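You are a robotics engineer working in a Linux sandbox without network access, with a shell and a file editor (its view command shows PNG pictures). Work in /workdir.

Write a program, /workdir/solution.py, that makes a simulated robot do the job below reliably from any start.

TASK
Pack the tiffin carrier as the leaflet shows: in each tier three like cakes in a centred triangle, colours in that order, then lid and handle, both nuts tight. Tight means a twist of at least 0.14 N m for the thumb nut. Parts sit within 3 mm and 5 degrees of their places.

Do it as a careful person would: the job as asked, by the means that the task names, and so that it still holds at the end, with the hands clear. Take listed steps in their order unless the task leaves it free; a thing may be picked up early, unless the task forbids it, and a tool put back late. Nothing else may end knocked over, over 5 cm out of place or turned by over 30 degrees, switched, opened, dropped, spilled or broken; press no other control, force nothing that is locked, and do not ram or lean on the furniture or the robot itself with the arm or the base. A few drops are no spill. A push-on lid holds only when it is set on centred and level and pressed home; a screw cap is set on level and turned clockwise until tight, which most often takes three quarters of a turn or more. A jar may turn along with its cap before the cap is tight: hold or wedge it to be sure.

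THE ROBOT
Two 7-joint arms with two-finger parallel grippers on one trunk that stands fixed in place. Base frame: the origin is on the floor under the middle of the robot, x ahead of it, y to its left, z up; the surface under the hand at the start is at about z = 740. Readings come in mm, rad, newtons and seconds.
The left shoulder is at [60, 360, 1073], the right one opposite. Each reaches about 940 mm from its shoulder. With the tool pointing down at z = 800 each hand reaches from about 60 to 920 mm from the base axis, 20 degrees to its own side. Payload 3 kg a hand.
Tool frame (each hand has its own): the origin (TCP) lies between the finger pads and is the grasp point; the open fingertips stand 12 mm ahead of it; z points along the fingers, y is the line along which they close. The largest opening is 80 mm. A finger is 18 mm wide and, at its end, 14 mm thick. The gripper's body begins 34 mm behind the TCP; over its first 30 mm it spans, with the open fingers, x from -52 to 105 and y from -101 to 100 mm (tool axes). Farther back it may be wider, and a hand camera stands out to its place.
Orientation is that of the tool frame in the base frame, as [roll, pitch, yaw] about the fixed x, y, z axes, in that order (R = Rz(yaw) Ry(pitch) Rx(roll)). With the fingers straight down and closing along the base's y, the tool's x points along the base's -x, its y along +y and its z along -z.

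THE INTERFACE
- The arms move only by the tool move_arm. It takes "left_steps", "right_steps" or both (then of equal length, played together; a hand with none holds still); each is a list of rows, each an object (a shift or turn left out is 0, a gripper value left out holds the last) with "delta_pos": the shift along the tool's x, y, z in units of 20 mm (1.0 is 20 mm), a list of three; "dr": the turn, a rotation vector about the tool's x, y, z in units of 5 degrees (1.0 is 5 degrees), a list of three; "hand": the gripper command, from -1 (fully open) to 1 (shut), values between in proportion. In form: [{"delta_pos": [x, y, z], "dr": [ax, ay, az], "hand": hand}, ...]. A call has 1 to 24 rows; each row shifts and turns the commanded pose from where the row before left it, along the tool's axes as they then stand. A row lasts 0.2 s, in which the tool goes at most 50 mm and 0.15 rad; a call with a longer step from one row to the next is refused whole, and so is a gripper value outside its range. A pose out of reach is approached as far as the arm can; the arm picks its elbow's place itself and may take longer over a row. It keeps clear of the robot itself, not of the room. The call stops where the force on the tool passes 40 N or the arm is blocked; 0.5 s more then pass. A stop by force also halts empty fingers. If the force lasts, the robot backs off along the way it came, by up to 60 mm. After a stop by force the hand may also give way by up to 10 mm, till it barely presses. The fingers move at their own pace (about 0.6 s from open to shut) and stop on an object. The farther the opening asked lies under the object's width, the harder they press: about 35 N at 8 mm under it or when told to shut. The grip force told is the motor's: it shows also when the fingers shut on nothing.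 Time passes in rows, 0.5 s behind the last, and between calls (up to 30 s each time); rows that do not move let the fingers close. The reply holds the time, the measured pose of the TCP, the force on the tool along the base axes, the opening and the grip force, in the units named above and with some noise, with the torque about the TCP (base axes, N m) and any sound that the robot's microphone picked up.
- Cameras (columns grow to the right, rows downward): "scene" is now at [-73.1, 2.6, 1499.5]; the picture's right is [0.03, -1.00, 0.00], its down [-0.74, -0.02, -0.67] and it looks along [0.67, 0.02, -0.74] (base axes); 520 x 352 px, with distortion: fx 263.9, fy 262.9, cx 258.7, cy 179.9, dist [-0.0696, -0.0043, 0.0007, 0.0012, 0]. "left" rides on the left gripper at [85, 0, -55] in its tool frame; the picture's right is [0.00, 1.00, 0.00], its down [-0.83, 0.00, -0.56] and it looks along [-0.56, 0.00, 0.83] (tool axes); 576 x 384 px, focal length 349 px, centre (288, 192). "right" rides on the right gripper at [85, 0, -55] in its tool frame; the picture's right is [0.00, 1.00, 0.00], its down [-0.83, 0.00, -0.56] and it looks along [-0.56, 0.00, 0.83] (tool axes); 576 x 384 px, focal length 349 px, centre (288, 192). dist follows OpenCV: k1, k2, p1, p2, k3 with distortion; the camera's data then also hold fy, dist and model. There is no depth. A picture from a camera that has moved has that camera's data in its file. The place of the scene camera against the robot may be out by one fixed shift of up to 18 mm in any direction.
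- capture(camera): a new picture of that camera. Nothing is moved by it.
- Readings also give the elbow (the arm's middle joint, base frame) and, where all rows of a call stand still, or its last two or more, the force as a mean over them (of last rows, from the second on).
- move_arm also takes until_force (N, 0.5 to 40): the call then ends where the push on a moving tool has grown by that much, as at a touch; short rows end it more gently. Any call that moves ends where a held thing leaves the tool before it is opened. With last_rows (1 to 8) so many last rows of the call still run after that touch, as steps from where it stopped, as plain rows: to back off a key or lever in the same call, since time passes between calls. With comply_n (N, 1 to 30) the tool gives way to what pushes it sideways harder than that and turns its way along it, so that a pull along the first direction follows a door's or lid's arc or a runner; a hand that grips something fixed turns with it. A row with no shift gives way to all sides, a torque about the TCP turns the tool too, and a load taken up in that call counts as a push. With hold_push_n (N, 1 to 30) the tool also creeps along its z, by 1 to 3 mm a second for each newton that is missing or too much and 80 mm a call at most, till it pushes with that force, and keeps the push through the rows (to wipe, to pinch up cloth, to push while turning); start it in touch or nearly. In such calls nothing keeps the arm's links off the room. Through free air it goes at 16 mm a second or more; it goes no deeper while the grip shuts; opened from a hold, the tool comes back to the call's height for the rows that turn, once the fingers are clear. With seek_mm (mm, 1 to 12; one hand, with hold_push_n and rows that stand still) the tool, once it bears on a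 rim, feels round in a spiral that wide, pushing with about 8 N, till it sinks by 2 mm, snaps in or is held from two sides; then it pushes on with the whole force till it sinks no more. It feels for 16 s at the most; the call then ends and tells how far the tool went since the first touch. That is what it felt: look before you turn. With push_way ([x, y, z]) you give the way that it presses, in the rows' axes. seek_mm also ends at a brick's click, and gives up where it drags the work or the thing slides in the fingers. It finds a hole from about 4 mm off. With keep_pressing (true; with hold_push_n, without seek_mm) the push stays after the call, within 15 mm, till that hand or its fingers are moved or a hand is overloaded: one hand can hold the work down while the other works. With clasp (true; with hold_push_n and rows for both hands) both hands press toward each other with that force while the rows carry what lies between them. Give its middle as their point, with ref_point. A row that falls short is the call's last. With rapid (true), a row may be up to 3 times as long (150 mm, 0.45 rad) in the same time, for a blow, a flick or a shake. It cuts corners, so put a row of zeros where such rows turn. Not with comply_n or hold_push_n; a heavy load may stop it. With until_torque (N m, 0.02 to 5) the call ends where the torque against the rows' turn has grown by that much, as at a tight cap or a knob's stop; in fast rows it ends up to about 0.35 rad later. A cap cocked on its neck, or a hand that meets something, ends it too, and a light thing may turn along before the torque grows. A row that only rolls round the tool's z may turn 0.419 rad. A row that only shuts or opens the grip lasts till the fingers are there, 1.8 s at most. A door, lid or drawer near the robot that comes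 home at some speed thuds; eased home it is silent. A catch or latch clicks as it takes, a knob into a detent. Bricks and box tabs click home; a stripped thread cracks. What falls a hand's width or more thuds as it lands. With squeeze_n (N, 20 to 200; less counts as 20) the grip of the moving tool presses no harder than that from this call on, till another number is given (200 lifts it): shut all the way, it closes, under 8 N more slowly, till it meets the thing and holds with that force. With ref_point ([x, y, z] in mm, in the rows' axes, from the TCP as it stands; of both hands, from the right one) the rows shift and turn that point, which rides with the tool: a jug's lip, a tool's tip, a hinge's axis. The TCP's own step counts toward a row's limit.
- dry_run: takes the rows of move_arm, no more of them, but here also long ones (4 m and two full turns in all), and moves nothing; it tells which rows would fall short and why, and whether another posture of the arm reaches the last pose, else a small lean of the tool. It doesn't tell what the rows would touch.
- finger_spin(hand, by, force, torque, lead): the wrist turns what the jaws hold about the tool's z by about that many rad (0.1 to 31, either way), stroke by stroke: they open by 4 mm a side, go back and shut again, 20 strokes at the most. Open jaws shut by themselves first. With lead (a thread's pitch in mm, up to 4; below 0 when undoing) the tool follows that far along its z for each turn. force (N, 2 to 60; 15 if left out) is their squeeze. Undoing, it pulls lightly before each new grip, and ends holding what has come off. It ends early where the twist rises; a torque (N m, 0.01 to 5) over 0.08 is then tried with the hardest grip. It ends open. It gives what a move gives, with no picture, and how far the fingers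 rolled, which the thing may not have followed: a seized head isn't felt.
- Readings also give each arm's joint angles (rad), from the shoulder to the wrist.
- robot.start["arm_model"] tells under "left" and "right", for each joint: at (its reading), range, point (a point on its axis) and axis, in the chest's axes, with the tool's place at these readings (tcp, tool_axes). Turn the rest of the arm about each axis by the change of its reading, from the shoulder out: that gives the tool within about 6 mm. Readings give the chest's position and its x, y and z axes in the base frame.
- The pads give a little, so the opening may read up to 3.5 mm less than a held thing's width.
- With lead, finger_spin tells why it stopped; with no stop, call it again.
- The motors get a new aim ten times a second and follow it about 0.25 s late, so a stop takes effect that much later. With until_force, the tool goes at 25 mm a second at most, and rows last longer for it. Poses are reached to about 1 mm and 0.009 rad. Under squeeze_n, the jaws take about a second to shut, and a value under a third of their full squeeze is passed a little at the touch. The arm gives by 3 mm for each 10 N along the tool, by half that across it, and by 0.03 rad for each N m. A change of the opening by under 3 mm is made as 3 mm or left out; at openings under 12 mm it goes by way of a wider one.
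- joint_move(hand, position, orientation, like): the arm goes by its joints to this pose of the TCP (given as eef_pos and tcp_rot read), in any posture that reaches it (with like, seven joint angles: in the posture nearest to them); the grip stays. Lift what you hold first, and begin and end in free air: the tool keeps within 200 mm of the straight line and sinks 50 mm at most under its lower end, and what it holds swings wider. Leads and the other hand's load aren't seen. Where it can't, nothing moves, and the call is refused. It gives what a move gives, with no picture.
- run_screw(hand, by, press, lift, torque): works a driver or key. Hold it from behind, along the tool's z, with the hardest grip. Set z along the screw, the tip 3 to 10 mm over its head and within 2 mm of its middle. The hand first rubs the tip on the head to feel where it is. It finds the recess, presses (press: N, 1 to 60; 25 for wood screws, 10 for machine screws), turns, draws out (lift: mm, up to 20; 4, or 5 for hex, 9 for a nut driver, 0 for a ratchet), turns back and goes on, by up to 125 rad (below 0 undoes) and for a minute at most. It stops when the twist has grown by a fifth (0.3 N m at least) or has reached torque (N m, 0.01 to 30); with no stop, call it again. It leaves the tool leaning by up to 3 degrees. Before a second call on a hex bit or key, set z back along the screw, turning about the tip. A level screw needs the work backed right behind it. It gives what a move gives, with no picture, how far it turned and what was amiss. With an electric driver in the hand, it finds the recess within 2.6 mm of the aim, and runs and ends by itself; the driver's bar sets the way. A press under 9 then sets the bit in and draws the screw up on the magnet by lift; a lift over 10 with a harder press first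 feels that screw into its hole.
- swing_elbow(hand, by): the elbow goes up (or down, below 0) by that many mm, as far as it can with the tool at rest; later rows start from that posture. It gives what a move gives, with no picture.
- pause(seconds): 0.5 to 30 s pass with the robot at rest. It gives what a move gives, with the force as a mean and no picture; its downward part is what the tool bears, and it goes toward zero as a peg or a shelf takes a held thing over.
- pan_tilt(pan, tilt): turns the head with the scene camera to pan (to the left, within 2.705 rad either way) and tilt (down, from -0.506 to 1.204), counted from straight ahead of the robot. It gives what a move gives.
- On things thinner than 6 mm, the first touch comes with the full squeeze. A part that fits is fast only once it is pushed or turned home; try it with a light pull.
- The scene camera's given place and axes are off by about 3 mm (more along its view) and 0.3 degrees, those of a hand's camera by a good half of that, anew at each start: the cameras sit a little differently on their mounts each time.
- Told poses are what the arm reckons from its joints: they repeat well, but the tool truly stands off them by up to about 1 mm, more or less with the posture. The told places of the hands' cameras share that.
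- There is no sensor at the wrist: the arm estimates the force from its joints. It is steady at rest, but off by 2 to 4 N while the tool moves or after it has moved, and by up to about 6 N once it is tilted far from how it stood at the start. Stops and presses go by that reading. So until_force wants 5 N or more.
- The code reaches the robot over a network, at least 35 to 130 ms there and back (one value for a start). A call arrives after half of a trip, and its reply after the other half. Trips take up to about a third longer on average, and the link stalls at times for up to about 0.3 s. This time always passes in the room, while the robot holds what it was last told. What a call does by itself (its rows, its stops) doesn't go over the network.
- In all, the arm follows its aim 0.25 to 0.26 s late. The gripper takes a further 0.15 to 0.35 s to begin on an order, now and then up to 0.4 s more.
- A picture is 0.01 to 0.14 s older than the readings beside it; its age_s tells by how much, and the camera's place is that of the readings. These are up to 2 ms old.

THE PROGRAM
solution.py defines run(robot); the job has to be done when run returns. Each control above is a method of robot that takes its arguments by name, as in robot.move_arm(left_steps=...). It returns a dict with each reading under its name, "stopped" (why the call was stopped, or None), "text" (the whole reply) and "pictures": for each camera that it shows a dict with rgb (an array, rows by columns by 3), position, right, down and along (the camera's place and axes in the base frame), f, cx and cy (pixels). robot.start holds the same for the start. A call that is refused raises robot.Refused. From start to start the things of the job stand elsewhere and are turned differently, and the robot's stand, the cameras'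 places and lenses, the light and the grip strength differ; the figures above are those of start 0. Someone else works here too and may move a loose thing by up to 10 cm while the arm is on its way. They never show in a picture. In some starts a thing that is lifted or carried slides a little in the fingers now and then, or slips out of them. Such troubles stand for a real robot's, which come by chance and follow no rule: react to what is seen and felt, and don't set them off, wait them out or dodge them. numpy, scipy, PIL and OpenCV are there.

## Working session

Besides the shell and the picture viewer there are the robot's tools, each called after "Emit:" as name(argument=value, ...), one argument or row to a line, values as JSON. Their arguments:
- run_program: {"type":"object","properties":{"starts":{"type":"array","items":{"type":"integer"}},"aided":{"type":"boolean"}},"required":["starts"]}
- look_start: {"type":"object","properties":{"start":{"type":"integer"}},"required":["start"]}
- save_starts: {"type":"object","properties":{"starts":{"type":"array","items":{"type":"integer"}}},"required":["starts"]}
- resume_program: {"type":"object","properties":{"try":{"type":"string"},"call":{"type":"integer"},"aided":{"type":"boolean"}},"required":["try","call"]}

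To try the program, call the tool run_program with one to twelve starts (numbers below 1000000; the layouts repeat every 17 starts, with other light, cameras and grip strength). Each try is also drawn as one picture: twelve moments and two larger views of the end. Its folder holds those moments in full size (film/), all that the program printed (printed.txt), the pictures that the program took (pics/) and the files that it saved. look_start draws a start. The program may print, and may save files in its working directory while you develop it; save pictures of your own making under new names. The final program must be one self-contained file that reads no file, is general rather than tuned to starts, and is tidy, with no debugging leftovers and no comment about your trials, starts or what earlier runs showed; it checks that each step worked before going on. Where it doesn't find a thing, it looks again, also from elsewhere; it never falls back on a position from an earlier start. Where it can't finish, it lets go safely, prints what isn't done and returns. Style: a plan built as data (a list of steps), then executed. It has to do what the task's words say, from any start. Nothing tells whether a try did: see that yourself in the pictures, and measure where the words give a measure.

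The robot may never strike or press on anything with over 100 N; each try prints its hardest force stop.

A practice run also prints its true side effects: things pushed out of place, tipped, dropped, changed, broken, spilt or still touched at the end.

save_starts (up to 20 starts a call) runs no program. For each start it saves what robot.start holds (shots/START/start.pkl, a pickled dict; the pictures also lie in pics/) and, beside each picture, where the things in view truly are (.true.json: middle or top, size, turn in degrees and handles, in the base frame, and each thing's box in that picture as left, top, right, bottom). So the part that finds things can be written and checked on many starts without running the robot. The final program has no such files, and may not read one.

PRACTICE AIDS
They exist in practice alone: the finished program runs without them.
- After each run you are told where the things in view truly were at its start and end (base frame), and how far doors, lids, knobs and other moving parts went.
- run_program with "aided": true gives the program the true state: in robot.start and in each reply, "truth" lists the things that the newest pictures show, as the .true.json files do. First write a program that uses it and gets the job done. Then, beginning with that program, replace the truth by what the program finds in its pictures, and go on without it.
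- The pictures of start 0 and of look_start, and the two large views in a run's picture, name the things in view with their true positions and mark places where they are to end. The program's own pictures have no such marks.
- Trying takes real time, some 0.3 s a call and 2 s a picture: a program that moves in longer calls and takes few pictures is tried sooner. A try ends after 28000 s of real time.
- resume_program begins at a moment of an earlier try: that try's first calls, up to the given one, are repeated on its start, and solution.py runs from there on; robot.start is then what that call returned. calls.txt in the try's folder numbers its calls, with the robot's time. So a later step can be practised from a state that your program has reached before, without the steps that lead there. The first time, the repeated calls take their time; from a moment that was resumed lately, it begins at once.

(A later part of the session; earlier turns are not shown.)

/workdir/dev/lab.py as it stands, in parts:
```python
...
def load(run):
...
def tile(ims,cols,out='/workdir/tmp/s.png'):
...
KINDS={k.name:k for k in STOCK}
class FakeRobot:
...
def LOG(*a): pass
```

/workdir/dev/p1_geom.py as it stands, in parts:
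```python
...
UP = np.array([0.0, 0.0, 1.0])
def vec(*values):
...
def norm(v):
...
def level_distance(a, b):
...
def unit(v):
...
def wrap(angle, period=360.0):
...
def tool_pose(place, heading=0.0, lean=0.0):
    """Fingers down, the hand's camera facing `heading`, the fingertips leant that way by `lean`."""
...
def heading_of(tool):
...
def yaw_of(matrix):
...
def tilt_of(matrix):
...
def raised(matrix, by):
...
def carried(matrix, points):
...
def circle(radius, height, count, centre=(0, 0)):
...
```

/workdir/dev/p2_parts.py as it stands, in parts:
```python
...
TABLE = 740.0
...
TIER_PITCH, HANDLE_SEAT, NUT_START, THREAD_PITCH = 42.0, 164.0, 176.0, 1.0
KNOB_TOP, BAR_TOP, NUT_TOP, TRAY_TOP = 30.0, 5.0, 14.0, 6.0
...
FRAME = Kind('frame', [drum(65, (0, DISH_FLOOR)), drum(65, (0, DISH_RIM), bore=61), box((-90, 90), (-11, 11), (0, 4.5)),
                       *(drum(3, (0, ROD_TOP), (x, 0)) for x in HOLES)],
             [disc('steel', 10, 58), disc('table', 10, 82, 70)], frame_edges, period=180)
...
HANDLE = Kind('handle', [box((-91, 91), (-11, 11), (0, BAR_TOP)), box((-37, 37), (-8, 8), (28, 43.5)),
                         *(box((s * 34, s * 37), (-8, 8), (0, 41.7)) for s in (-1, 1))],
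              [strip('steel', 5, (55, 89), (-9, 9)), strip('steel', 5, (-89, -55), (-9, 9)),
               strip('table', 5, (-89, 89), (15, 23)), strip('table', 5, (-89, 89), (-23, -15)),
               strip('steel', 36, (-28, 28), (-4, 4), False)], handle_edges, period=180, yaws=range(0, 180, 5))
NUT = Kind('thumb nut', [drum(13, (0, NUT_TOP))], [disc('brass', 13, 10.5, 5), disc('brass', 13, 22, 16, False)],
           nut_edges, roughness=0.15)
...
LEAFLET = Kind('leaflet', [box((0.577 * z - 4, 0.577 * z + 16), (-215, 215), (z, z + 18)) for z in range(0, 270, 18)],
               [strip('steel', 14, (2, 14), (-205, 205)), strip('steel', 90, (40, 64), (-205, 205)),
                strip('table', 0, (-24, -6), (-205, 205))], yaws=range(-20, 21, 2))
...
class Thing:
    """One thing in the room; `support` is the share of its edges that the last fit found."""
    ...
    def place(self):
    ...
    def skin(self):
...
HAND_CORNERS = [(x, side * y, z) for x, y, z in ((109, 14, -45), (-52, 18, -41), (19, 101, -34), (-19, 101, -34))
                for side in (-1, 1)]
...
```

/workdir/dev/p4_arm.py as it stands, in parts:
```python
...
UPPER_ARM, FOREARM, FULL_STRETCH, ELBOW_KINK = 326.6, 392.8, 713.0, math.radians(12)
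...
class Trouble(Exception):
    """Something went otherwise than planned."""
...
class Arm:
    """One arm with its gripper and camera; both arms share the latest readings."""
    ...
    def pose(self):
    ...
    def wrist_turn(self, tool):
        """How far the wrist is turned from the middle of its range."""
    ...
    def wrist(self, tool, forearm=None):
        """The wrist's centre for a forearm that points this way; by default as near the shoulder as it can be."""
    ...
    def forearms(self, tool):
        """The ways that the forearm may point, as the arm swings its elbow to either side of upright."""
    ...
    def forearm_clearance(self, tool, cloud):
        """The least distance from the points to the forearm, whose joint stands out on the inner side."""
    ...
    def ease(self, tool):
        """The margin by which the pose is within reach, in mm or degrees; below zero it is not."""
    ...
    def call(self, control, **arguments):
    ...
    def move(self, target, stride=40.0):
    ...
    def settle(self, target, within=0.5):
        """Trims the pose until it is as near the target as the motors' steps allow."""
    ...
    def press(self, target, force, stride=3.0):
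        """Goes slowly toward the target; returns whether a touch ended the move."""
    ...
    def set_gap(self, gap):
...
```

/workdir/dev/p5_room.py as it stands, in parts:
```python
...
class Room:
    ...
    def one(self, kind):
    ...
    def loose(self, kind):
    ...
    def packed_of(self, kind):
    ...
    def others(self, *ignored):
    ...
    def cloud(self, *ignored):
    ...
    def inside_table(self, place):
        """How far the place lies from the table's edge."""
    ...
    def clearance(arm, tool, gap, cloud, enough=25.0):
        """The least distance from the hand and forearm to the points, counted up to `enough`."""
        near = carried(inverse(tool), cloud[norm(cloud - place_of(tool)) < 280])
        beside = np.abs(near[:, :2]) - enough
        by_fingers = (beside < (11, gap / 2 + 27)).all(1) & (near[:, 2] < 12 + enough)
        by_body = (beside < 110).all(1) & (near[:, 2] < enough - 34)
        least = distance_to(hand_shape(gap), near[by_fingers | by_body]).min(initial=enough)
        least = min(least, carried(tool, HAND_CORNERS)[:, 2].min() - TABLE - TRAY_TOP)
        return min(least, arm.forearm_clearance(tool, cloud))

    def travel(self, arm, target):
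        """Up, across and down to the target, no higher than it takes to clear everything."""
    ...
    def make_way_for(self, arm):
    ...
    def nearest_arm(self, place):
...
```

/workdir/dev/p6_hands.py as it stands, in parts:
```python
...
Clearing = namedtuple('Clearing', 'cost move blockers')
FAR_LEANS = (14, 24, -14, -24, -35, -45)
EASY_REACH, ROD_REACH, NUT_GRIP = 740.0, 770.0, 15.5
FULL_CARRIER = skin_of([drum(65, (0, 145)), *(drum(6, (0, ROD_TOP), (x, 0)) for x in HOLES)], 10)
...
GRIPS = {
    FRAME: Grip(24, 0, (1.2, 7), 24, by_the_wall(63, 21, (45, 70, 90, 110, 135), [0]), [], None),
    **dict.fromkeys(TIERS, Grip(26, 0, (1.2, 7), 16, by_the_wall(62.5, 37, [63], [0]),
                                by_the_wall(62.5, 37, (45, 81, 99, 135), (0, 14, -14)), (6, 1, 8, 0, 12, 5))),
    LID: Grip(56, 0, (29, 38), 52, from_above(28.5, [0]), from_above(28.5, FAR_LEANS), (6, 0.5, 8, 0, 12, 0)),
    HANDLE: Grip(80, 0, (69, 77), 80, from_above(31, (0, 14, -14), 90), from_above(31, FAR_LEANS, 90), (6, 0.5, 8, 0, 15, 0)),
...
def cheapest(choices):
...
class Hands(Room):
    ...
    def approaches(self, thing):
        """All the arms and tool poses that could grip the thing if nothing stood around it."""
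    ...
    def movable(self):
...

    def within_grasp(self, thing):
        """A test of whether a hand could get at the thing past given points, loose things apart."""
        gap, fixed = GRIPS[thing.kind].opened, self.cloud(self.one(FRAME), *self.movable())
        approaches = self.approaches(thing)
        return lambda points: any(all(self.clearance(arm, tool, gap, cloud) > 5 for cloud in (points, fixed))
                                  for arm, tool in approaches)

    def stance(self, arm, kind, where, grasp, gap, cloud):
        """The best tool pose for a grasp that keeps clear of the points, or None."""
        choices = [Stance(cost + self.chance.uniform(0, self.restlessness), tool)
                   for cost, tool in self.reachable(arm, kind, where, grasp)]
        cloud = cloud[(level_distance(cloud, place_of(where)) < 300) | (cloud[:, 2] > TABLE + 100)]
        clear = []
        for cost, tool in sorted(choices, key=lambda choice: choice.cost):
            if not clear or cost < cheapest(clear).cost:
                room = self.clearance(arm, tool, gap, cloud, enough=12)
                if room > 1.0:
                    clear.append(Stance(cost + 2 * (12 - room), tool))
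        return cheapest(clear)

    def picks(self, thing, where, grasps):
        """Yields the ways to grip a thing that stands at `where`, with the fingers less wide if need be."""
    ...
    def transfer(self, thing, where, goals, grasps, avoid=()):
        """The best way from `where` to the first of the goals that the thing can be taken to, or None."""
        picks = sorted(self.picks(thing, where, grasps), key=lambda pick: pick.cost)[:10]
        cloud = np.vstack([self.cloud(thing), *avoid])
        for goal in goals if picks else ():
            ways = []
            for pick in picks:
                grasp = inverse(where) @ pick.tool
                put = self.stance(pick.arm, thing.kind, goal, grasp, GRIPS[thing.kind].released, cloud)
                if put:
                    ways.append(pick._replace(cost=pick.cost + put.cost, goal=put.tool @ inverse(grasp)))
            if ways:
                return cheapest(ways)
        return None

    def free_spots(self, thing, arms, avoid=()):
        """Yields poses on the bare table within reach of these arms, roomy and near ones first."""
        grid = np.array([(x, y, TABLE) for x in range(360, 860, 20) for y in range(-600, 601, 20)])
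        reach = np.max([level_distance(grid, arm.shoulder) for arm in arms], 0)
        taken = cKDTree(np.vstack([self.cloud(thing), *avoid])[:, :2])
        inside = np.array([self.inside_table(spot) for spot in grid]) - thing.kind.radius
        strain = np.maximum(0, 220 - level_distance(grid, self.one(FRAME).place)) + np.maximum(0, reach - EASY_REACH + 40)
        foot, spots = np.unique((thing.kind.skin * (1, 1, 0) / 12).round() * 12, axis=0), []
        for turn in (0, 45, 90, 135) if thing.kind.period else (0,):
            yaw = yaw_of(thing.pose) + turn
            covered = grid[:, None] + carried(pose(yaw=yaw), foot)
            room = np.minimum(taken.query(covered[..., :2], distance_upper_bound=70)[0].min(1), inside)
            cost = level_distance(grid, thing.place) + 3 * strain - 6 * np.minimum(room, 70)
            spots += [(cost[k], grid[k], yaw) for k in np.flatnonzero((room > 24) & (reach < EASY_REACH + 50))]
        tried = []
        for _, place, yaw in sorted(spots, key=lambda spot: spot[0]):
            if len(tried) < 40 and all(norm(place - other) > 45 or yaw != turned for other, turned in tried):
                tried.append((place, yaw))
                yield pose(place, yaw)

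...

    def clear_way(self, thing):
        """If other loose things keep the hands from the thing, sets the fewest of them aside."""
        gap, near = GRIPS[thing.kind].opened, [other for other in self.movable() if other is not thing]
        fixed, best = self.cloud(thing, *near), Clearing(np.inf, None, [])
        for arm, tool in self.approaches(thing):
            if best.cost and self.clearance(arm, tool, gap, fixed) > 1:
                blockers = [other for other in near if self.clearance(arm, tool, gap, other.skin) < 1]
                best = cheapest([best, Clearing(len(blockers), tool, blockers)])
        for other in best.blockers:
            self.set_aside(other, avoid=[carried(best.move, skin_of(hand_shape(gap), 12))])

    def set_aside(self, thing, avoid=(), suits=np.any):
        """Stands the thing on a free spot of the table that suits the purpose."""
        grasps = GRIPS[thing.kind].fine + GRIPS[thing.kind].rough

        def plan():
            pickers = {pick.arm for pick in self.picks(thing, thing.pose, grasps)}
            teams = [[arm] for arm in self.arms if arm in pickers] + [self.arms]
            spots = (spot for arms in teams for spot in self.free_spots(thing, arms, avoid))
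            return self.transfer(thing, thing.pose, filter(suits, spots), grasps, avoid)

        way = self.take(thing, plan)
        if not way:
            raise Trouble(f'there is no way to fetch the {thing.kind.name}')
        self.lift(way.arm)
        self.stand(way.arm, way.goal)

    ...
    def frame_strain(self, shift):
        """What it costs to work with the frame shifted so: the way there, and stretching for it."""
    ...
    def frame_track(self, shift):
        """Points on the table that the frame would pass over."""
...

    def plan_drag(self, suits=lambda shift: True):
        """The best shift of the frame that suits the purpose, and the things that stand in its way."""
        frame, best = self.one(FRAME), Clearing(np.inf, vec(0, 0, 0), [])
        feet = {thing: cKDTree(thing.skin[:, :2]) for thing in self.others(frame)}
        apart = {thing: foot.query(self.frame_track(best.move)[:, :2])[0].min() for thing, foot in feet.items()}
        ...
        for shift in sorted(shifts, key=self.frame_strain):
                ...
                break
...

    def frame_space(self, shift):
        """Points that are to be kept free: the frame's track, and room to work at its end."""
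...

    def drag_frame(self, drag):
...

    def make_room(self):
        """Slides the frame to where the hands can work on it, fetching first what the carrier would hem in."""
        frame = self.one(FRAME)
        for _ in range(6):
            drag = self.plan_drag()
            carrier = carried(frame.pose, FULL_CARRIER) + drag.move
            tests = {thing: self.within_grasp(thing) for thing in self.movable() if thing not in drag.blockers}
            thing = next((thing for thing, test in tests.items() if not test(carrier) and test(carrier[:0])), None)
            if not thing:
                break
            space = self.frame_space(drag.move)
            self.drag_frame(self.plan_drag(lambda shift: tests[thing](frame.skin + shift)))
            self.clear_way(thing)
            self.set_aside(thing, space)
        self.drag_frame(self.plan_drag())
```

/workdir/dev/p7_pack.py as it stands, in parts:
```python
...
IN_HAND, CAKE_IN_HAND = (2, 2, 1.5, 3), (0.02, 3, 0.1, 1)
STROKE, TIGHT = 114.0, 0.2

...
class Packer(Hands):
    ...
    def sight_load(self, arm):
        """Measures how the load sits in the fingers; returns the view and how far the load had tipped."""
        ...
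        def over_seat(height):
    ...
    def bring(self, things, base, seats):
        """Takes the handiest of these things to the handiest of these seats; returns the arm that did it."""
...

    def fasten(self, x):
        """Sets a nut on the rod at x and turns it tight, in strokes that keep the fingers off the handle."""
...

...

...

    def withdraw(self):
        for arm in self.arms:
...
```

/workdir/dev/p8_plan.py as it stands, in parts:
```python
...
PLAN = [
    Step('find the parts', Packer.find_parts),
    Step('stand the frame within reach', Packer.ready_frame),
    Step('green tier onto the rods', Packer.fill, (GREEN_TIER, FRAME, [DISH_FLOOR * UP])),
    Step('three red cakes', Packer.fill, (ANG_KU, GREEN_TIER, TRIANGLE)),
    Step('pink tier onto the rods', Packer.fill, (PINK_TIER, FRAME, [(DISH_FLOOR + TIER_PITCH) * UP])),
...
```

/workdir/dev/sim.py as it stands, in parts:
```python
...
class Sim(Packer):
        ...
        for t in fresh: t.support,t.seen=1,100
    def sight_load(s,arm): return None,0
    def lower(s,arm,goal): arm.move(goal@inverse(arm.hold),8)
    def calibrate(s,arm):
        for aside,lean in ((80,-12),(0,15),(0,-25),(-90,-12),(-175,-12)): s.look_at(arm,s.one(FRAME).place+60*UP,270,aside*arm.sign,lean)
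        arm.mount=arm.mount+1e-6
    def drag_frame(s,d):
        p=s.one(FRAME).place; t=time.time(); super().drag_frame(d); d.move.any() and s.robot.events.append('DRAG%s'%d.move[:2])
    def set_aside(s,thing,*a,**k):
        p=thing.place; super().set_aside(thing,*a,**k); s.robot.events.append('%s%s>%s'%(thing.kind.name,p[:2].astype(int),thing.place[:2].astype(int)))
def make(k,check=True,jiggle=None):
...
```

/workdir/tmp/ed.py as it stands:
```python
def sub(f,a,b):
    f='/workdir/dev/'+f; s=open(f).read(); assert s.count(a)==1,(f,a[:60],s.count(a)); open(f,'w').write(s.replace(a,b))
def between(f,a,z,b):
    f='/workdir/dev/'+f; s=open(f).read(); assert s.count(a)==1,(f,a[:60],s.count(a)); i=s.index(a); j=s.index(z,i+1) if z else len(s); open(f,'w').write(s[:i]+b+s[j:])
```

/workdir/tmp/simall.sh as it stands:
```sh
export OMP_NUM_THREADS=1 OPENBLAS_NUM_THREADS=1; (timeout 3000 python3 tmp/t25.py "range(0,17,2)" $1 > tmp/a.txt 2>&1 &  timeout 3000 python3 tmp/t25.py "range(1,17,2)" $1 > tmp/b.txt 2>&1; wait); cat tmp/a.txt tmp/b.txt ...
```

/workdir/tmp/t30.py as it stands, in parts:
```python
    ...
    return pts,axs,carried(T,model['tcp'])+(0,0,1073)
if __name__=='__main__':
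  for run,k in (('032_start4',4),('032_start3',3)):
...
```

```bash
cd /workdir; grep -ho "taken gap [0-9.]* grip [0-9.]* Fz [-0-9.]* [a-z]* tier" runs/*/notes.txt | awk '{print $5}' | sort -n | uniq -c | tr '\n' ' '; cat > tmp/e.py <<'EOF'
exec(open('/workdir/tmp/ed.py').read())
between('p7_pack.py', "    def fasten(self, x):", "    def withdraw(self):", '''    def screw_down(self, arm, nut, grasp, turns):
        """Turns a nut stroke by stroke until it stalls twice running; after so many turns it must be down."""
        start, turned, stalls = nut.pose, 0.0, 0
        while stalls < 2:
            if turned > turns + 2:
                raise Trouble('the thumb nut does not grow tight')
            arm.move(grasp())
            reply = arm.call('finger_spin', hand=arm.side, by=math.radians(STROKE), force=30, lead=THREAD_PITCH,
                             torque=TIGHT if turned < turns + 0.5 else TIGHT_ENOUGH)
            LOG('stroke', arm, reply['fingers rolled'], reply['stopped'])  # DEV
            if reply['stopped'] and 'twist' not in reply['stopped']:
                raise Trouble(f'the thumb nut cannot be turned: {reply["stopped"]}')
            stalls = stalls + 1 if reply['stopped'] else 0
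            turned += reply['fingers rolled'] / math.tau
            nut.pose = raised(start, -THREAD_PITCH * min(turned, turns - 1))

    def fasten(self, x):
        """Sets a nut on the rod at x and turns it tight, in strokes that keep the fingers off the handle."""
        frame = self.one(FRAME)

        def nut_on_rod():
            rod = carried(frame.pose, (x, 0, 0))
            return next((nut for nut in self.packed_of(NUT) if level_distance(nut.place, rod) < 20), None)

        def stroke_start(heading):
            return tool_pose(nut.place + NUT_GRIP * UP, heading + STROKE / 2)

        if not nut_on_rod():
            self.bring(self.loose(NUT), frame, [vec(x, 0, NUT_START)])
        nut = nut_on_rod()
        arm, heading = max(itertools.product(self.arms, (yaw_of(frame.pose), yaw_of(frame.pose) + 180)),
                           key=lambda way: min(way[0].ease(stroke_start(way[1] - turn)) for turn in (0, STROKE / 2, STROKE)))
        grasp = functools.partial(stroke_start, heading)
        self.make_way_for(arm)
        arm.set_gap(GRIPS[NUT].opened)
        height = self.sight_nut(arm, nut, grasp())
        arm.settle(raised(grasp(), 15), within=0.8)
        if arm.press(grasp(), 8):
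            raise Trouble('the fingers met something above the thumb nut')
        arm.settle(grasp())
        self.screw_down(arm, nut, grasp, height / THREAD_PITCH)
        arm.move(raised(arm.pose, 45), stride=12)
        if self.sight_nut(arm, nut, grasp()) > 2.5:
            raise Trouble('the thumb nut is not down on the handle')

''')
sub('p7_pack.py', "STROKE, TIGHT = 114.0, 0.2", "STROKE, TIGHT, TIGHT_ENOUGH = 114.0, 0.22, 0.16")
sub('sim.py', "    def sight_load(s,arm): return None,0\n", """    def sight_load(s,arm): return None,0
    def thread(s,arm,over_seat): arm.move(over_seat(176 if arm.load.kind is NUT else 170 if arm.load.kind is HANDLE else 140),8)
    def sight_nut(s,arm,nut,tool):
        s.target=nut; s.doing='spin'
        for turn in (STROKE,0): s.travel(arm,raised(tool@pose(yaw=turn),45))
        return 1
    def screw_down(s,arm,nut,grasp,turns): arm.set_gap(36); arm.move(grasp()@pose(yaw=STROKE)); arm.move(grasp())
""")
EOF
python3 tmp/e.py
cat > tmp/t25.py <<'EOF'
exec(open('/workdir/dev/sim.py').read())
for k in eval(sys.argv[1]):
    H=make(k,len(sys.argv)>2); t0=time.time(); msg='ok'
    try:
        for step in PLAN[1:]: step.action(H,*step.arguments)
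    except Trouble as e: msg='FAIL %s %s'%(e,H.target.place if H.target else '')
    print(k,msg,'%.0fs cpu %.0fs'%(H.robot.r['time'],time.time()-t0),H.robot.worst,' '.join(H.robot.events),flush=True)
    if msg!='ok': pickle.dump([(t.kind.name,t.pose,t in H.packed) for t in H.things],open(f'/workdir/tmp/fail{k}.pkl','wb'))
EOF
cat dev/lab.py; export OMP_NUM_THREADS=1 OPENBLAS_NUM_THREADS=1; (python3 tmp/t25.py "[1,3]" > tmp/a.txt 2>&1 & python3 tmp/t25.py "[4,12]" > tmp/b.txt 2>&1; wait); cat tmp/a.txt tmp/b.txt | cut -c1-400
```

```text
      1 19.9       1 20.0       1 24.0       1 24.1       1 24.2       1 24.4       1 24.6       1 29.9       1 30.5       1 34.6       2 34.8       1 34.9       1 35.1 import sys,pickle,glob,os
sys.path.insert(0,'/workdir/dev')
for f in sorted(glob.glob('/workdir/dev/p[0-9]_*.py')): exec(compile(open(f).read(),f,'exec'))
np.set_printoptions(suppress=True,precision=2,linewidth=170)
def load(run):
    f=sorted(glob.glob(f'/workdir/runs/{run}*/shots.pkl'),key=len)[0]; sh=pickle.load(open(f,'rb')); k=int(f.split('_start')[1].split('/')[0].split('_')[0])
    if any('balance' not in s[2] for s in sh if s[1]!='scene'):
        st=pickle.load(open(f'/workdir/shots/{k}/start.pkl','rb'))['pictures']; B={c:colour_balance(st[c]) for c in ('left','right')}
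        for s in sh: s[2].setdefault('balance',B.get(s[1]))
    return sh
NOM=np.eye(4); _a=math.atan2(85,125); NOM[:3]=np.c_[[0,1,0],[-math.cos(_a),0,-math.sin(_a)],[-math.sin(_a),0,math.cos(_a)],[85,0,-55]]
def view(s,mount=None):
    tag,c,r=s; mount=r.get('mount',np.zeros(6)) if mount is None else mount; p=r['pictures'][c]
    told=np.eye(4); told[:3]=np.c_[p['right'],p['down'],p['along'],p['position']]
    gap=r['state'][c+'_finger_gap'] if 'state' in r else 80
    return View(p,told@inverse(NOM),gap,mount,r['balance'])
def draw(v,bodies,screens=(),zoom=2,fitted=True,crop=None):
    im=np.clip(v.rgb[...,::-1],0,255).astype(np.uint8); im=cv2.resize(im,None,fx=zoom,fy=zoom,interpolation=cv2.INTER_CUBIC)
    cam=v.camera
    if fitted and hasattr(v,'fitted'): v.camera=v.fitted
    sol=list(bodies)+list(screens); allp=[]
    for b in bodies:
        P,T,W=v.edges_of(b,sol)
        if not len(P): continue
        X=carried(b.pose,P); t,n,tr=v.find_edges(X,T@b.pose[:3,:3].T,W,1.5); uv=v.project(X); allp.append(uv)
        ok=(np.abs(((t-uv)*n).sum(1))<1)&(tr>.3)
        for u,o in zip(uv,ok): cv2.circle(im,tuple(((u+.5)*zoom*16-8).astype(int)),10,(255,0,0) if o else (0,0,255),-1,cv2.LINE_AA,4)
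    v.camera=cam
    if crop and allp:
        a=np.vstack(allp); c=(a.min(0)+a.max(0))/2*zoom; h=(a.max(0)-a.min(0)).max()/2*zoom+12*zoom
        M=np.array([[1,0,h-c[0]],[0,1,h-c[1]]])*(crop/2/h); im=cv2.warpAffine(im,M,(crop,crop),flags=cv2.INTER_LINEAR)
    return np.ascontiguousarray(im[::-1,::-1])
def tile(ims,cols,out='/workdir/tmp/s.png'):
    ims=list(ims)
    while len(ims)%cols: ims.append(ims[0]*0)
    cv2.imwrite(out,np.vstack([np.hstack(ims[i:i+cols]) for i in range(0,len(ims),cols)]))
def desc(b): return '%s yaw %.2f tilt %.2f sup %.2f n %d'%(place_of(b.pose),yaw_of(b.pose),tilt_of(b.pose),b.support,b.seen)
def groups(items):
    """items: (body, views). Per edge group: least-squares outward and upward offset in mm."""
    G={}
    for b,views in items:
        for v in views:
            cam=v.camera; v.camera=v.fitted
            for k,e in enumerate(b.kind.edges(carried(inverse(b.pose),v.eye))):
                if not len(e.points): continue
                X=carried(b.pose,e.points); s=v.shows(X,[b])
                if s.sum()<2: continue
                X=X[s]; T=e.tangents[s]@b.pose[:3,:3].T; t,n,tr=v.find_edges(X,T,np.tile(e.tint,(len(X),1)),2.5); uv=v.project(X)
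                out=np.cross(T,UP); vert=norm(out)<.3
                out[vert]=np.cross(T,v.eye-X)[vert]; out=unit(out)
                G.setdefault(k,[]).append(np.c_[((v.project(X+out)-uv)*n).sum(1),((v.project(X+UP)-uv)*n).sum(1),((t-uv)*n).sum(1),tr])
            v.camera=cam
    for k,g in G.items():
        g=np.vstack(g); x=np.zeros(2)
        for c in (2,1,.7,.5,.5,.5):
            w=g[:,3]/(1+((g[:,2]-g[:,:2]@x)/c)**2)**2
            x=np.linalg.solve(g[:,:2].T@(g[:,:2]*w[:,None])+np.eye(2)*.05,g[:,:2].T@(w*g[:,2]))
        r=g[:,2]-g[:,:2]@x; ok=(np.abs(r)<1)&(g[:,3]>.3)
        print(' group',k,'n',len(g),'out %.2f up %.2f'%tuple(x),'inl %.2f rms %.2f'%(ok.mean(),np.sqrt((r[ok]**2).mean()) if ok.any() else 0))
def survey_shots(k): return load(f'{"009" if k<9 else "010"}_start{k}')
def true_things(shots):
    out=[]
    for s in shots:
        for t in s[2].get('truth',[]):
            if not any(u['name']==t['name'] and norm(np.subtract(u['centre'],t['centre']))<12 for u in out): out.append(t)
    return out
KEY={'frame':'frame','green tier':'tier','pink tier':'tier','cream tier':'tier','lid':'lid','handle':'handle','thumb nut':'nut','red cake':'ang','green cake':'pandan','yellow cake':'apam'}
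def match(thing,T):
    c=[t for t in T if KEY.get(thing.kind.name,'#') in t['name']]
    if not c: return None
    t=min(c,key=lambda t:norm(vec(*t['centre'][:2])-thing.place[:2]))
    return np.r_[thing.place[:2]-t['centre'][:2],thing.place[2]-(t['centre'][2]-t['size'][2]/2),wrap(yaw_of(thing.pose)-t['yaw'],180) if thing.kind.period else 0]
KINDS={k.name:k for k in STOCK}
class FakeRobot:
    def __init__(s,state):
        s.start={'chest position':[0,0,1073],'pictures':{c:{'rgb':np.zeros((8,8,3),np.uint8)} for c in ('left','right')},**state}
def room_at(shot,cls=None):
    r=shot[2]; H=(cls or Packer)(FakeRobot(r['state']))
    for n,p,packed,held in r['things']:
        t=Thing(KINDS[n],p); H.things.append(t)
        if packed: H.packed.append(t)
        if held: H.held=t
    H.table_top=np.float32([[390,-620],[1090,-620],[1090,680],[390,680]]).reshape(-1,1,2)
    return H
def LOG(*a): pass
1 FAIL there is no way to fetch the pink tier [ 725.15 -183.52  739.82] 64s cpu 30s (99, '') green tier[683 250]>[540 480] DRAG[-30.  60.]
3 FAIL there is no way to fetch the green cake [871.95  22.05 740.  ] 85s cpu 10s (99, '') green tier[809 325]>[620 480] DRAG[ 15. 135.] handle[614  94]>[620 140]
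4 FAIL there is no way to fetch the green cake [831.93  15.83 740.  ] 95s cpu 13s (99, '') handle[567  36]>[760 439] DRAG[-60.  15.] green tier[720 196]>[720 260]
12 FAIL there is no way to fetch the thumb nut [890.8  -63.06 739.98] 833s cpu 61s (99, '') handle[590 118]>[660 399] DRAG[-75.   0.] red cake[ 700 -310]>[ 659 -500]
```

```bash
cd /workdir; cat > tmp/t26.py <<'EOF'
exec(open('/workdir/dev/sim.py').read())
def failed(k):
    H=make(k); H.things=[]
    for n,p,pk in pickle.load(open(f'/workdir/tmp/fail{k}.pkl','rb')):
        H.things.append(Thing(KINDS[n],p)); 
        if pk: H.packed.append(H.things[-1])
    return H
def plan_img(H):
    im=np.full((380,650,3),255,np.uint8); f=lambda p:(int((650-p[1])/2),int((1130-p[0])/2))
    cv2.polylines(im,[np.int32([f(p) for p in H.table_top.reshape(-1,2)])],True,(0,0,0))
    col={'red':(0,0,255),'green':(0,160,0),'yellow':(0,200,220),'pink':(200,120,255),'cream':(120,200,220),'tray':(200,255,200),'thumb':(0,100,160)}
    for t in H.things:
        for p in t.skin: cv2.circle(im,f(p),1,col.get(t.kind.name.split()[0],(90,90,90)),-1)
    return im
if __name__=='__main__':
  ims=[]
  for k,name,xy in eval(sys.argv[1]):
    H=failed(k); t=min(H.loose(KINDS[name]),key=lambda t:norm(t.place[:2]-xy)); g=GRIPS[t.kind]; cloud=H.cloud(t); ims.append(plan_img(H))
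    print(k,name,'yaw %.0f'%yaw_of(t.pose),'frame',H.one(FRAME).place,'leaflet',H.one(LEAFLET).place,'spots',[len(list(H.free_spots(t,a))) for a in ([H.nearest_arm(t.place)],H.arms)], 'picks',len(list(H.picks(t,t.pose,g.fine+g.rough))))
    for arm in H.arms:
        R=[]
        for gi,grasp in enumerate(g.fine+g.rough):
            for turn in range(0,360,t.kind.period or 10):
                tool=t.pose@pose(yaw=turn)@grasp; e=min(arm.ease(tool),arm.ease(raised(tool,60)))
                if e>-15:
                    w=min(H.others(t),key=lambda o:H.clearance(arm,tool,g.opened,o.skin,12))
                    R.append((min(e-5,H.clearance(arm,tool,g.opened,cloud,12)),gi,round(wrap(heading_of(tool))),round(tilt_of(tool)),round(e),round(arm.forearm_clearance(tool,cloud),1) ,w.kind.name))
        print('   ',arm.side,str([(round(r[0],1),*r[1:]) for r in sorted(R)[::-1][:4]]).replace('np.float64',''))
  tile(ims,2)
EOF
python3 tmp/t26.py "((1,'pink tier',(725,-184)),(3,'green cake',(872,22)),(4,'green cake',(832,16)),(12,'thumb nut',(891,-63)))"
```

```text
1 pink tier yaw 30 frame [637.93 109.82 740.55] leaflet [860.  60. 740.] spots [12, 2] picks 31
    left [((7.7), 15, 21, 14, 13, (56.9), 'tray'), ((7.7), 13, -159, 14, 13, (56.9), 'tray'), ((6.5), 24, -105, 14, 11, (45.4), 'tray'), ((0.8), 19, -141, 14, 6, (81.3), 'tray')]
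    right [((12.0), 25, 75, 14, 28, (49.5), 'tray'), ((12.0), 24, 75, 14, 71, (131.1), 'tray'), ((12.0), 23, 75, 0, 52, (86.3), 'tray'), ((12.0), 22, 165, 14, 42, (80.7), 'tray')]
3 green cake yaw 0 frame [775.61 225.85 739.68] leaflet [954. 160. 740.] spots [15, 4] picks 0
    left [((-1.2), 8, -180, 45, 6, (-1.2), 'handle'), ((-3.3), 7, 160, 35, 2, (1.6), 'frame'), ((-3.8), 7, 150, 35, 1, (2.9), 'frame'), ((-4.8), 7, 170, 35, 0, (7.1), 'frame')]
    right [((-12.7), 8, -150, 45, -8, (20.0), 'pink tier'), ((-12.7), 8, -160, 45, -8, (-2.9), 'red cake'), ((-13.8), 8, -140, 45, -9, (44.2), 'pink tier'), ((-13.8), 8, -170, 45, -9, (-4.4), 'red cake')]
4 green cake yaw 0 frame [615.85   8.52 739.67] leaflet [914. -22. 740.] spots [23, 6] picks 0
    left [((-5.4), 8, 160, 45, 21, (-5.4), 'frame'), ((-8.7), 4, -70, 24, -4, (3.7), 'frame'), ((-9.0), 4, -60, 24, 4, (-9.0), 'frame'), ((-12.5), 5, 160, 14, -8, (-10.1), 'frame')]
    right [((-1.2), 8, -150, 45, 13, (-1.2), 'pink tier'), ((-4.0), 8, -140, 45, 3, (-4.0), 'frame'), ((-14.5), 4, 60, 24, -7, (-14.5), 'frame'), ((-20.6), 8, -160, 45, 23, (-20.6), 'frame')]
12 thumb nut yaw -0 frame [677.81  34.89 740.36] leaflet [942.  12. 740.] spots [29, 7] picks 0
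    left []
    right [((-12.2), 6, -140, 45, -3, (-12.2), 'lid'), ((-16.5), 5, -140, 35, -6, (-16.5), 'lid'), (-18.4, 5, -130, 35, -13, (5.7), 'leaflet'), (-18.5, 6, -130, 45, -13, (7.7), 'tray')]
```

View /workdir/tmp/s.png

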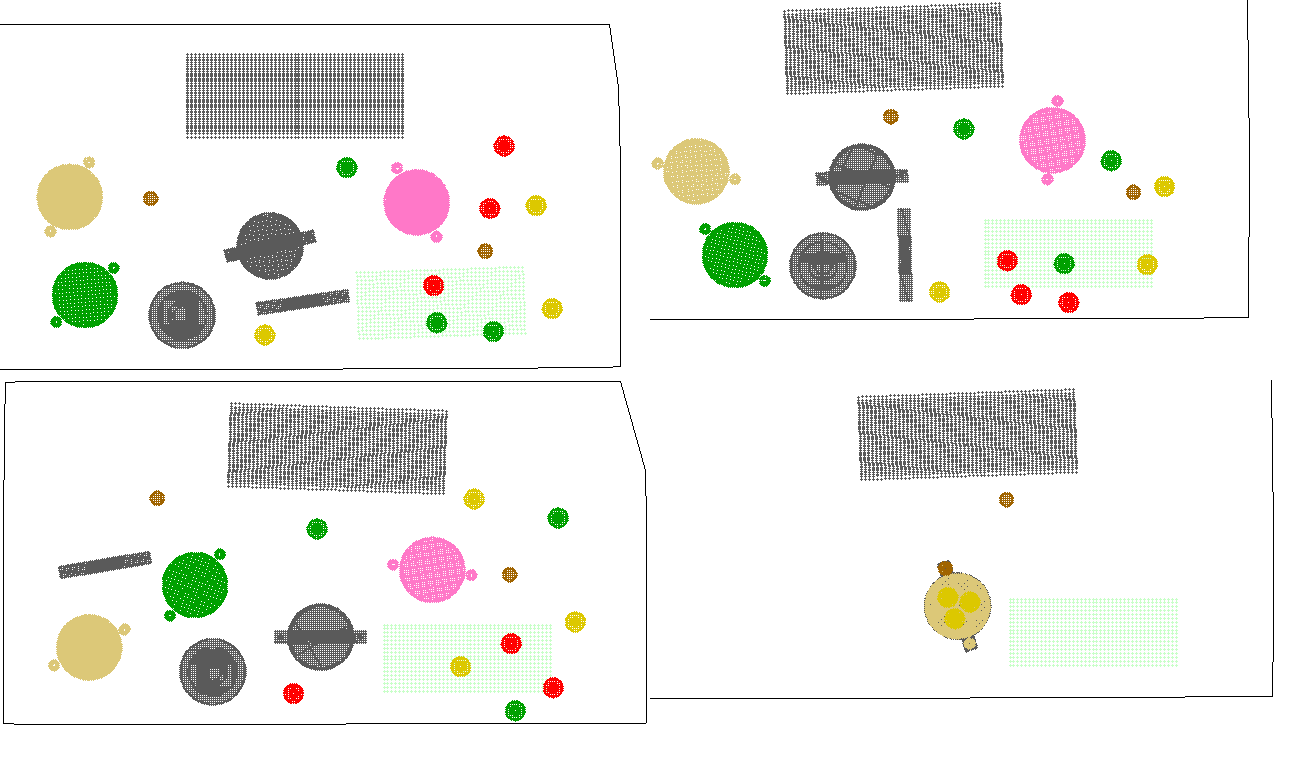

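```bash
cd /workdir; cat > tmp/e.py <<'EOF'
exec(open('/workdir/tmp/ed.py').read())
sub('p6_hands.py', """        picks = sorted(self.picks(thing, where, grasps), key=lambda pick: pick.cost)[:10]
""", """        picks = sorted(self.picks(thing, where, grasps), key=lambda pick: pick.cost)
        picks = [pick for arm in self.arms for pick in [pick for pick in picks if pick.arm is arm][:8]]
""")
between('p6_hands.py', "    def clear_way(self, thing):", "    def set_aside(", '''    def clear_way(self, thing, avoid=()):
        """If other loose things keep the hands from the thing, sets the fewest of them aside."""
        gap, near = GRIPS[thing.kind].opened, [other for other in self.movable() if other is not thing]
        fixed, best = self.cloud(thing, *near), Clearing(np.inf, None, [])
        for arm, tool in self.approaches(thing):
            room = functools.partial(self.clearance, arm, tool, gap)
            if best.cost and room(fixed) > 3:
                blockers = [other for other in near if room(other.skin) < 3]
                best = cheapest([best, Clearing(sum(other.kind.radius for other in blockers), room, blockers)])
        for other in best.blockers:
            self.set_aside(other, avoid, suits=lambda spot: best.move(carried(spot, other.kind.skin)) > 15)

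''')
sub('p6_hands.py', "            self.clear_way(thing)\n", "            self.clear_way(thing, space)\n")
EOF
python3 tmp/e.py; cat > tmp/t27.py <<'EOF'
exec(open('/workdir/tmp/t26.py').read().replace("__name__=='__main__'","False"))
H=make(12); t=min(H.loose(NUT),key=lambda t:norm(t.place[:2]-(891,-63)))
d=H.plan_drag(); print(d)
frame=H.one(FRAME); carrier = carried(frame.pose, FULL_CARRIER) + d.move
fixed=H.cloud(frame,*H.movable())
for arm,tool in H.approaches(t): print(arm.side,round(wrap(heading_of(tool))),round(tilt_of(tool)),round(arm.ease(tool)),[round(H.clearance(arm,tool,44,c),1) for c in (fixed,carrier,frame.skin)])
EOF
python3 tmp/t27.py;  export OMP_NUM_THREADS=1 OPENBLAS_NUM_THREADS=1; (python3 tmp/t25.py "[1,3]" > tmp/a.txt 2>&1 & python3 tmp/t25.py "[4]" > tmp/b.txt 2>&1; wait); cat tmp/a.txt tmp/b.txt | cut -c1-400
```

```text
Clearing(cost=np.float64(165.0), move=array([-75.,   0.,   0.]), blockers=[<__main__.Thing object at 0x7f06da04ad70>])
right -160 45 5 [np.float64(4.2), np.float64(-51.5), np.float64(-38.0)]
1 FAIL there is no way to fetch the pink tier [ 725.15 -183.52  739.82] 64s cpu 35s (99, '') green tier[683 250]>[540 480] DRAG[-30.  60.]
3 FAIL there is no way to fetch the handle [614.64  94.72 739.56] 59s cpu 10s (99, '') green tier[809 325]>[620 480] DRAG[ 15. 135.]
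4 FAIL there is no way to fetch the green tier [720.56 196.68 739.89] 66s cpu 14s (99, '') handle[567  36]>[760 439] DRAG[-60.  15.]
```

```bash
cd /workdir; cat > tmp/t28.py <<'EOF'
exec(open('/workdir/tmp/t26.py').read().replace("__name__=='__main__'","False"))
for k in range(17):
    H=make(k); L=H.one(LEAFLET); out=[]
    for t in H.movable():
        d=min(level_distance(t.place,a.shoulder) for a in H.arms)
        if d>770: out.append((round(d),t.kind.name[:7],t.place[:2].astype(int).tolist(),round(norm(t.place[:2])),len(H.approaches(t))))
    print(k,'leaflet',L.place[:2].astype(int),round(yaw_of(L.pose)),'edge',int(H.table_top[:,0,0].min()),sorted(out)[::-1][:4])
EOF
python3 tmp/t28.py; grep -n "truly, at the start" -r runs/*start17*/printed.txt | head -2; ls runs | tr '\n' ' '; ls shots
```

```text
0 leaflet [840  14] -2 edge 396 [(799, 'thumb n', [858, 352], 928, 66), (793, 'cream t', [829, 554], 997, 18)]
1 leaflet [860  60] 0 edge 392 [(800, 'green c', [794, -43], 796, 113), (778, 'red cak', [837, -358], 911, 155)]
2 leaflet [918 -32] -2 edge 444 [(821, 'red cak', [818, -46], 820, 59), (802, 'thumb n', [861, 336], 925, 64), (779, 'pink ti', [834, -274], 878, 20), (776, 'yellow ', [831, -444], 943, 151)]
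3 leaflet [954 160] 2 edge 492 [(879, 'green c', [871, 22], 872, 4), (858, 'thumb n', [896, 168], 912, 11), (816, 'pink ti', [849, -155], 864, 16)]
4 leaflet [914 -22] -2 edge 442 [(845, 'green c', [831, 15], 832, 36), (834, 'yellow ', [891, -298], 940, 30), (833, 'thumb n', [893, 335], 954, 29), (801, 'green c', [854, -466], 973, 82)]
5 leaflet [832 104] 2 edge 394 [(794, 'thumb n', [771, -8], 772, 129), (777, 'pink ti', [829, -247], 865, 22)]
6 leaflet [912  60] 0 edge 446 [(827, 'thumb n', [880, 468], 997, 42), (812, 'thumb n', [869, -296], 919, 57), (775, 'pink ti', [811, -171], 830, 20)]
7 leaflet [870  46] 2 edge 396 []
8 leaflet [920   4] 0 edge 444 [(793, 'red cak', [796, 64], 799, 118)]
9 leaflet [920 152] 0 edge 442 [(857, 'thumb n', [876, 101], 882, 10), (794, 'thumb n', [840, -212], 867, 69), (783, 'red cak', [818, 166], 835, 139), (781, 'pink ti', [788, -79], 793, 34)]
10 leaflet [894 118] 6 edge 444 [(811, 'pink ti', [854, -196], 877, 15), (775, 'thumb n', [835, 374], 915, 120)]
11 leaflet [872 -52] 0 edge 398 []
12 leaflet [942  12] 2 edge 494 [(882, 'thumb n', [890, -63], 893, 1)]
13 leaflet [906 104] 0 edge 446 [(788, 'green c', [847, -340], 913, 137)]
14 leaflet [864  70] 0 edge 396 []
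15 leaflet [968  66] -2 edge 494 [(841, 'red cak', [861, -105], 868, 25), (814, 'thumb n', [873, 340], 937, 55), (784, 'pink ti', [839, -274], 883, 19), (780, 'green t', [822, 195], 846, 24)]
16 leaflet [818  28] 0 edge 342 []
002_start1 003_start0 004_start16 005_start16 006_start12 007_start12 008_start0 009_start0 009_start1 009_start2 009_start3 009_start4 009_start5 009_start6 009_start7 009_start8 010_start10 010_start11 010_start12 010_start13 010_start14 010_start15 010_start16 010_start9 011_start0 012_start0 013_start0 014_start0 015_start0 016_start0 017_start0 018_start0 019_start0 020_start0 020_start17 021_start0 022_start0 023_start0 023_start17 024_start17 024_start18 025_start0 026_start0 027_start17 027_start18 028_start0 028_start1 029_start0 029_start1 030_start3 030_start4 031_start3 032_start3 032_start4 033_start3 034_start3 035_start3 036_start3 037_start3 038_start3 039_start3 040_start3 041_start3 042_start3 043_start3 0
1
10
11
12
13
14
15
16
2
3
4
5
6
7
8
9
```

```bash
cd /workdir; cat > tmp/t29.py <<'EOF'
exec(open('/workdir/dev/lab.py').read())
R=[]
for f in sorted(glob.glob('/workdir/runs/0[23][0-9]*/shots.pkl')):
    try: sh=pickle.load(open(f,'rb'))
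    except Exception: continue
    for tag,c,r in sh:
        if c=='scene' or 'state' not in r: continue
        st=r['state']; A=Arm(None,c,FakeRobot(st).start); tool=A.pose; e=vec(*st[c+'_elbow'])
        w=A.wrist(tool)
        for _ in range(5): w=A.wrist(tool,unit(w-e))
        along=unit(w-e); w0=A.wrist(tool); out=unit(w0-A.shoulder); up=unit(UP-out[2]*out); side=np.cross(out,up)
        off=e-A.shoulder; swing=math.degrees(math.atan2(off@side,off@up))*A.sign
        inward=A.sign*unit(np.cross(tool[:3,2],along))
        lowmodel=min(min(A.wrist(tool,a)[2],(A.wrist(tool,a)+100*A.sign*unit(np.cross(tool[:3,2],a)))[2]) for a in A.forearms(tool))
        R.append((A.ease(tool),FULL_STRETCH-norm(w0-A.shoulder),tilt_of(tool),swing,min(w[2],(w+100*inward)[2])-tool[2,3],lowmodel-tool[2,3],A.wrist_turn(tool),tool[:3,2]@unit((tool[:3,3]-A.shoulder)*(1,1,0)),st[c+'_joint angles'][4]))
R=np.array(R); print(len(R))
for lo,hi in ((-20,20),(20,40),(40,80),(80,160),(160,500)):
    s=(R[:,1]>=lo)&(R[:,1]<hi); print(lo,hi,s.sum(),np.percentile(R[s,3],[0,5,25,50,75,95,100]).round())
print(R[R[:,7]>0.4][:30].round(1))
EOF
python3 tmp/t29.py
```

```text
947
-20 20 12 [-63. -59. -30. -23. -12.  17.  42.]
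20 40 87 [-61. -45. -28. -19. -13.  -1.  50.]
40 80 326 [-49. -35. -23. -14.  -3.   7.  47.]
80 160 209 [-59. -42. -27. -21. -10.   5.  45.]
160 500 313 [-56. -32. -14.  -2.   1.   8.  35.]
[[   9.7   32.9   35.1  -45.5  115.3   96.5 -142.3    0.6   -1. ]
 [  20.5   20.5   44.8  -20.    54.    64.5 -112.5    0.7   -1.2]]
```

```bash
cd /workdir; cat > tmp/e.py <<'EOF'
exec(open('/workdir/tmp/ed.py').read())
sub('p6_hands.py', "FAR_LEANS = (14, 24, -14, -24, -35, -45)", "FAR_LEANS = (14, 24, -14, -24, -35, -43, -49)")
sub('p5_room.py', "carried(tool, HAND_CORNERS)[:, 2].min() - TABLE - TRAY_TOP)", "carried(tool, HAND_CORNERS)[:, 2].min() - TABLE - 2)")
sub('p6_hands.py', "self.clearance(arm, tool, gap, cloud) > 5 for cloud in (points, fixed))", "self.clearance(arm, tool, gap, cloud) > 3 for cloud in (points, fixed))")
sub('p6_hands.py', "(room > 24) & (reach < EASY_REACH + 50)", "(room > 16) & (reach < EASY_REACH + 60)")
sub('p6_hands.py', "if len(tried) < 40 and all(norm(place - other) > 45 or", "if all(norm(place - other) > 35 or")
sub('p6_hands.py', """            spots = (spot for arms in teams for spot in self.free_spots(thing, arms, avoid))
            return self.transfer(thing, thing.pose, filter(suits, spots), grasps, avoid)
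""", """            spots = (itertools.islice(filter(suits, self.free_spots(thing, arms, avoid)), 40) for arms in teams)
            return self.transfer(thing, thing.pose, itertools.chain.from_iterable(spots), grasps, avoid)
""")
sub('p6_hands.py', "def clear_way(self, thing, avoid=()):", "def clear_way(self, thing):")
sub('p6_hands.py', "self.set_aside(other, avoid, suits=lambda spot: best.move(carried(spot, other.kind.skin)) > 15)", "self.set_aside(other, suits=lambda spot: best.move(carried(spot, other.kind.skin)) > 10)")
sub('p6_hands.py', "            self.clear_way(thing, space)\n", "            self.clear_way(thing)\n")
EOF
python3 tmp/e.py; python3 tmp/t27.py;  export OMP_NUM_THREADS=1 OPENBLAS_NUM_THREADS=1; (python3 tmp/t25.py "[1,3]" > tmp/a.txt 2>&1 & python3 tmp/t25.py "[4,12]" > tmp/b.txt 2>&1; wait); cat tmp/a.txt tmp/b.txt | cut -c1-400
```

```text
Clearing(cost=np.float64(165.0), move=array([-75.,   0.,   0.]), blockers=[<__main__.Thing object at 0x7f2858e46c40>])
right -170 49 6 [np.float64(3.6), np.float64(-61.3), np.float64(-61.3)]
right -160 49 6 [np.float64(-3.7), np.float64(-49.9), np.float64(-24.9)]
right -150 49 6 [np.float64(-13.7), np.float64(-19.5), np.float64(3.6)]
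1 ok 890s cpu 117s (99, '') handle[525  44]>[560 440] DRAG[-75.  15.] green cake[794 -43]>[ 640 -500]
3 ok 1185s cpu 275s (99, '') green tier[809 325]>[660 460] DRAG[ 30. 105.] handle[614  94]>[659 220] green cake[871  22]>[600  19] handle[659 220]>[780 379] green cake[600  19]>[560  19] yellow cake[545  70]>[559 159] DRAG[-150. -105.] thumb nut[896 168]>[620 600] red cake[540 -92]>[779 240] green cake[560  19]>[680 439] yellow cake[559 159]>[679 440]
4 ok 1034s cpu 77s (99, '') handle[567  36]>[760 439] DRAG[-45.  15.] green tier[720 196]>[779 239] green cake[831  15]>[660 320] red cake[ 514 -456]>[ 540 -539] yellow cake[ 891 -298]>[ 739 -259] thumb nut[893 335]>[760 340]
12 FAIL there is no way to fetch the pink tier [ 784.16 -165.75  739.96] 68s cpu 9s (99, '') handle[590 118]>[660 399] DRAG[-105.   60.]
```

```bash
cd /workdir; cat > tmp/e.py <<'EOF'
exec(open('/workdir/tmp/ed.py').read())
sub('p6_hands.py', "FAR_LEANS = (14, 24, -14, -24, -35, -43, -49)", "FAR_LEANS = (14, 24, -14, -24, -35, -46)")
between('p6_hands.py', "    def within_grasp(self, thing):", "    def stance(", '''    def within_grasp(self, thing):
        """A test of whether a hand could get at the thing past given points, loose things apart."""
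        gap, fixed = GRIPS[thing.kind].opened, self.cloud(self.one(FRAME), *self.movable())
        approaches = [(arm, tool) for arm, tool in self.approaches(thing) if self.clearance(arm, tool, gap, fixed) > 3]

        def test(points):
            for approach in approaches:
                if self.clearance(*approach, gap, points) > 6:
                    approaches.sort(key=lambda other: other is not approach)
                    return True
            return False
        return test

''')
between('p6_hands.py', "    def plan_drag(self", "    def frame_space(", '''    def plan_drag(self, tests, drawback):
        """The best shift of the frame and the things in its way; drawback(shift, those things) adds to the cost."""
        frame, best = self.one(FRAME), Clearing(np.inf, vec(0, 0, 0), [])
        feet = {thing: cKDTree(thing.skin[:, :2]) for thing in self.others(frame)}
        apart = {thing: foot.query(self.frame_track(best.move)[:, :2])[0].min() for thing, foot in feet.items()}
        yielding = {thing for thing, test in tests.items() if test(frame.skin)}
        shifts = [vec(x, y, 0) for x in range(-225, 46, 15) for y in range(-240, 241, 15)]
        for shift in sorted(shifts, key=self.frame_strain):
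            if self.frame_strain(shift) >= best.cost:
                break
            track = self.frame_track(shift)[:, :2]
            blockers = [thing for thing, foot in feet.items() if foot.query(track, distance_upper_bound=40)[0].min()
                        < min(apart[thing] - 1, 35 if thing in yielding else 14)]
            cost = self.frame_strain(shift) + 80 * len(blockers)
            if cost < best.cost and set(blockers) <= yielding and self.inside_table(frame.place + shift) > 100:
                best = cheapest([best, Clearing(cost + drawback(shift, blockers), shift, blockers)])
        return best

''')
between('p6_hands.py', "    def make_room(self):", None, '''    def make_room(self):
        """Slides the frame to where the hands can work on it, fetching first what the carrier would hem in."""
        frame = self.one(FRAME)

        def hemmed_in(shift, moved):
            carrier = carried(frame.pose, FULL_CARRIER) + shift
            return [thing for thing, test in tests.items() if thing not in moved and not test(carrier) and test(carrier[:0])]

        for rounds_left in range(6, -1, -1):
            tests = {thing: self.within_grasp(thing) for thing in self.movable()}
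            drag = self.plan_drag(tests, lambda *way: 250 * len(hemmed_in(*way)))
            thing = next(iter(hemmed_in(drag.move, drag.blockers)), None)
            if not thing or not rounds_left:
                break
            space = self.frame_space(drag.move)
            self.drag_frame(self.plan_drag(tests, lambda shift, _: 0 if tests[thing](frame.skin + shift) else np.inf))
            self.clear_way(thing)
            self.set_aside(thing, space)
        self.drag_frame(drag)
''')
EOF
python3 tmp/e.py; export OMP_NUM_THREADS=1 OPENBLAS_NUM_THREADS=1; (python3 tmp/t25.py "[1,3]" > tmp/a.txt 2>&1 & python3 tmp/t25.py "[4,12]" > tmp/b.txt 2>&1; wait); cat tmp/a.txt tmp/b.txt | cut -c1-400
```

```text
1 ok 851s cpu 97s (99, '') handle[525  44]>[560 440] DRAG[-75.  30.]
3 ok 1228s cpu 170s (99, '') green tier[809 325]>[620 480] DRAG[ 15. 135.] handle[614  94]>[619 180] red cake[608 -64]>[639  59] green cake[871  22]>[600  20] handle[619 180]>[799 400] red cake[639  59]>[560 140] DRAG[-105. -105.] thumb nut[896 168]>[780 360] red cake[540 -92]>[579 459] pink tier[ 849 -155]>[ 820 -119] yellow cake[ 600 -344]>[740 -80]
4 ok 1026s cpu 89s (99, '') handle[567  36]>[760 439] DRAG[-60.  15.] green tier[720 196]>[800 239] green cake[831  15]>[659 320] red cake[ 514 -456]>[ 539 -540] yellow cake[ 891 -298]>[ 740 -259] thumb nut[893 335]>[759 340]
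12 ok 927s cpu 70s (99, '') handle[590 118]>[660 399] DRAG[-105.   30.] red cake[ 700 -310]>[ 659 -500] thumb nut[890 -63]>[ 780 -180]
```

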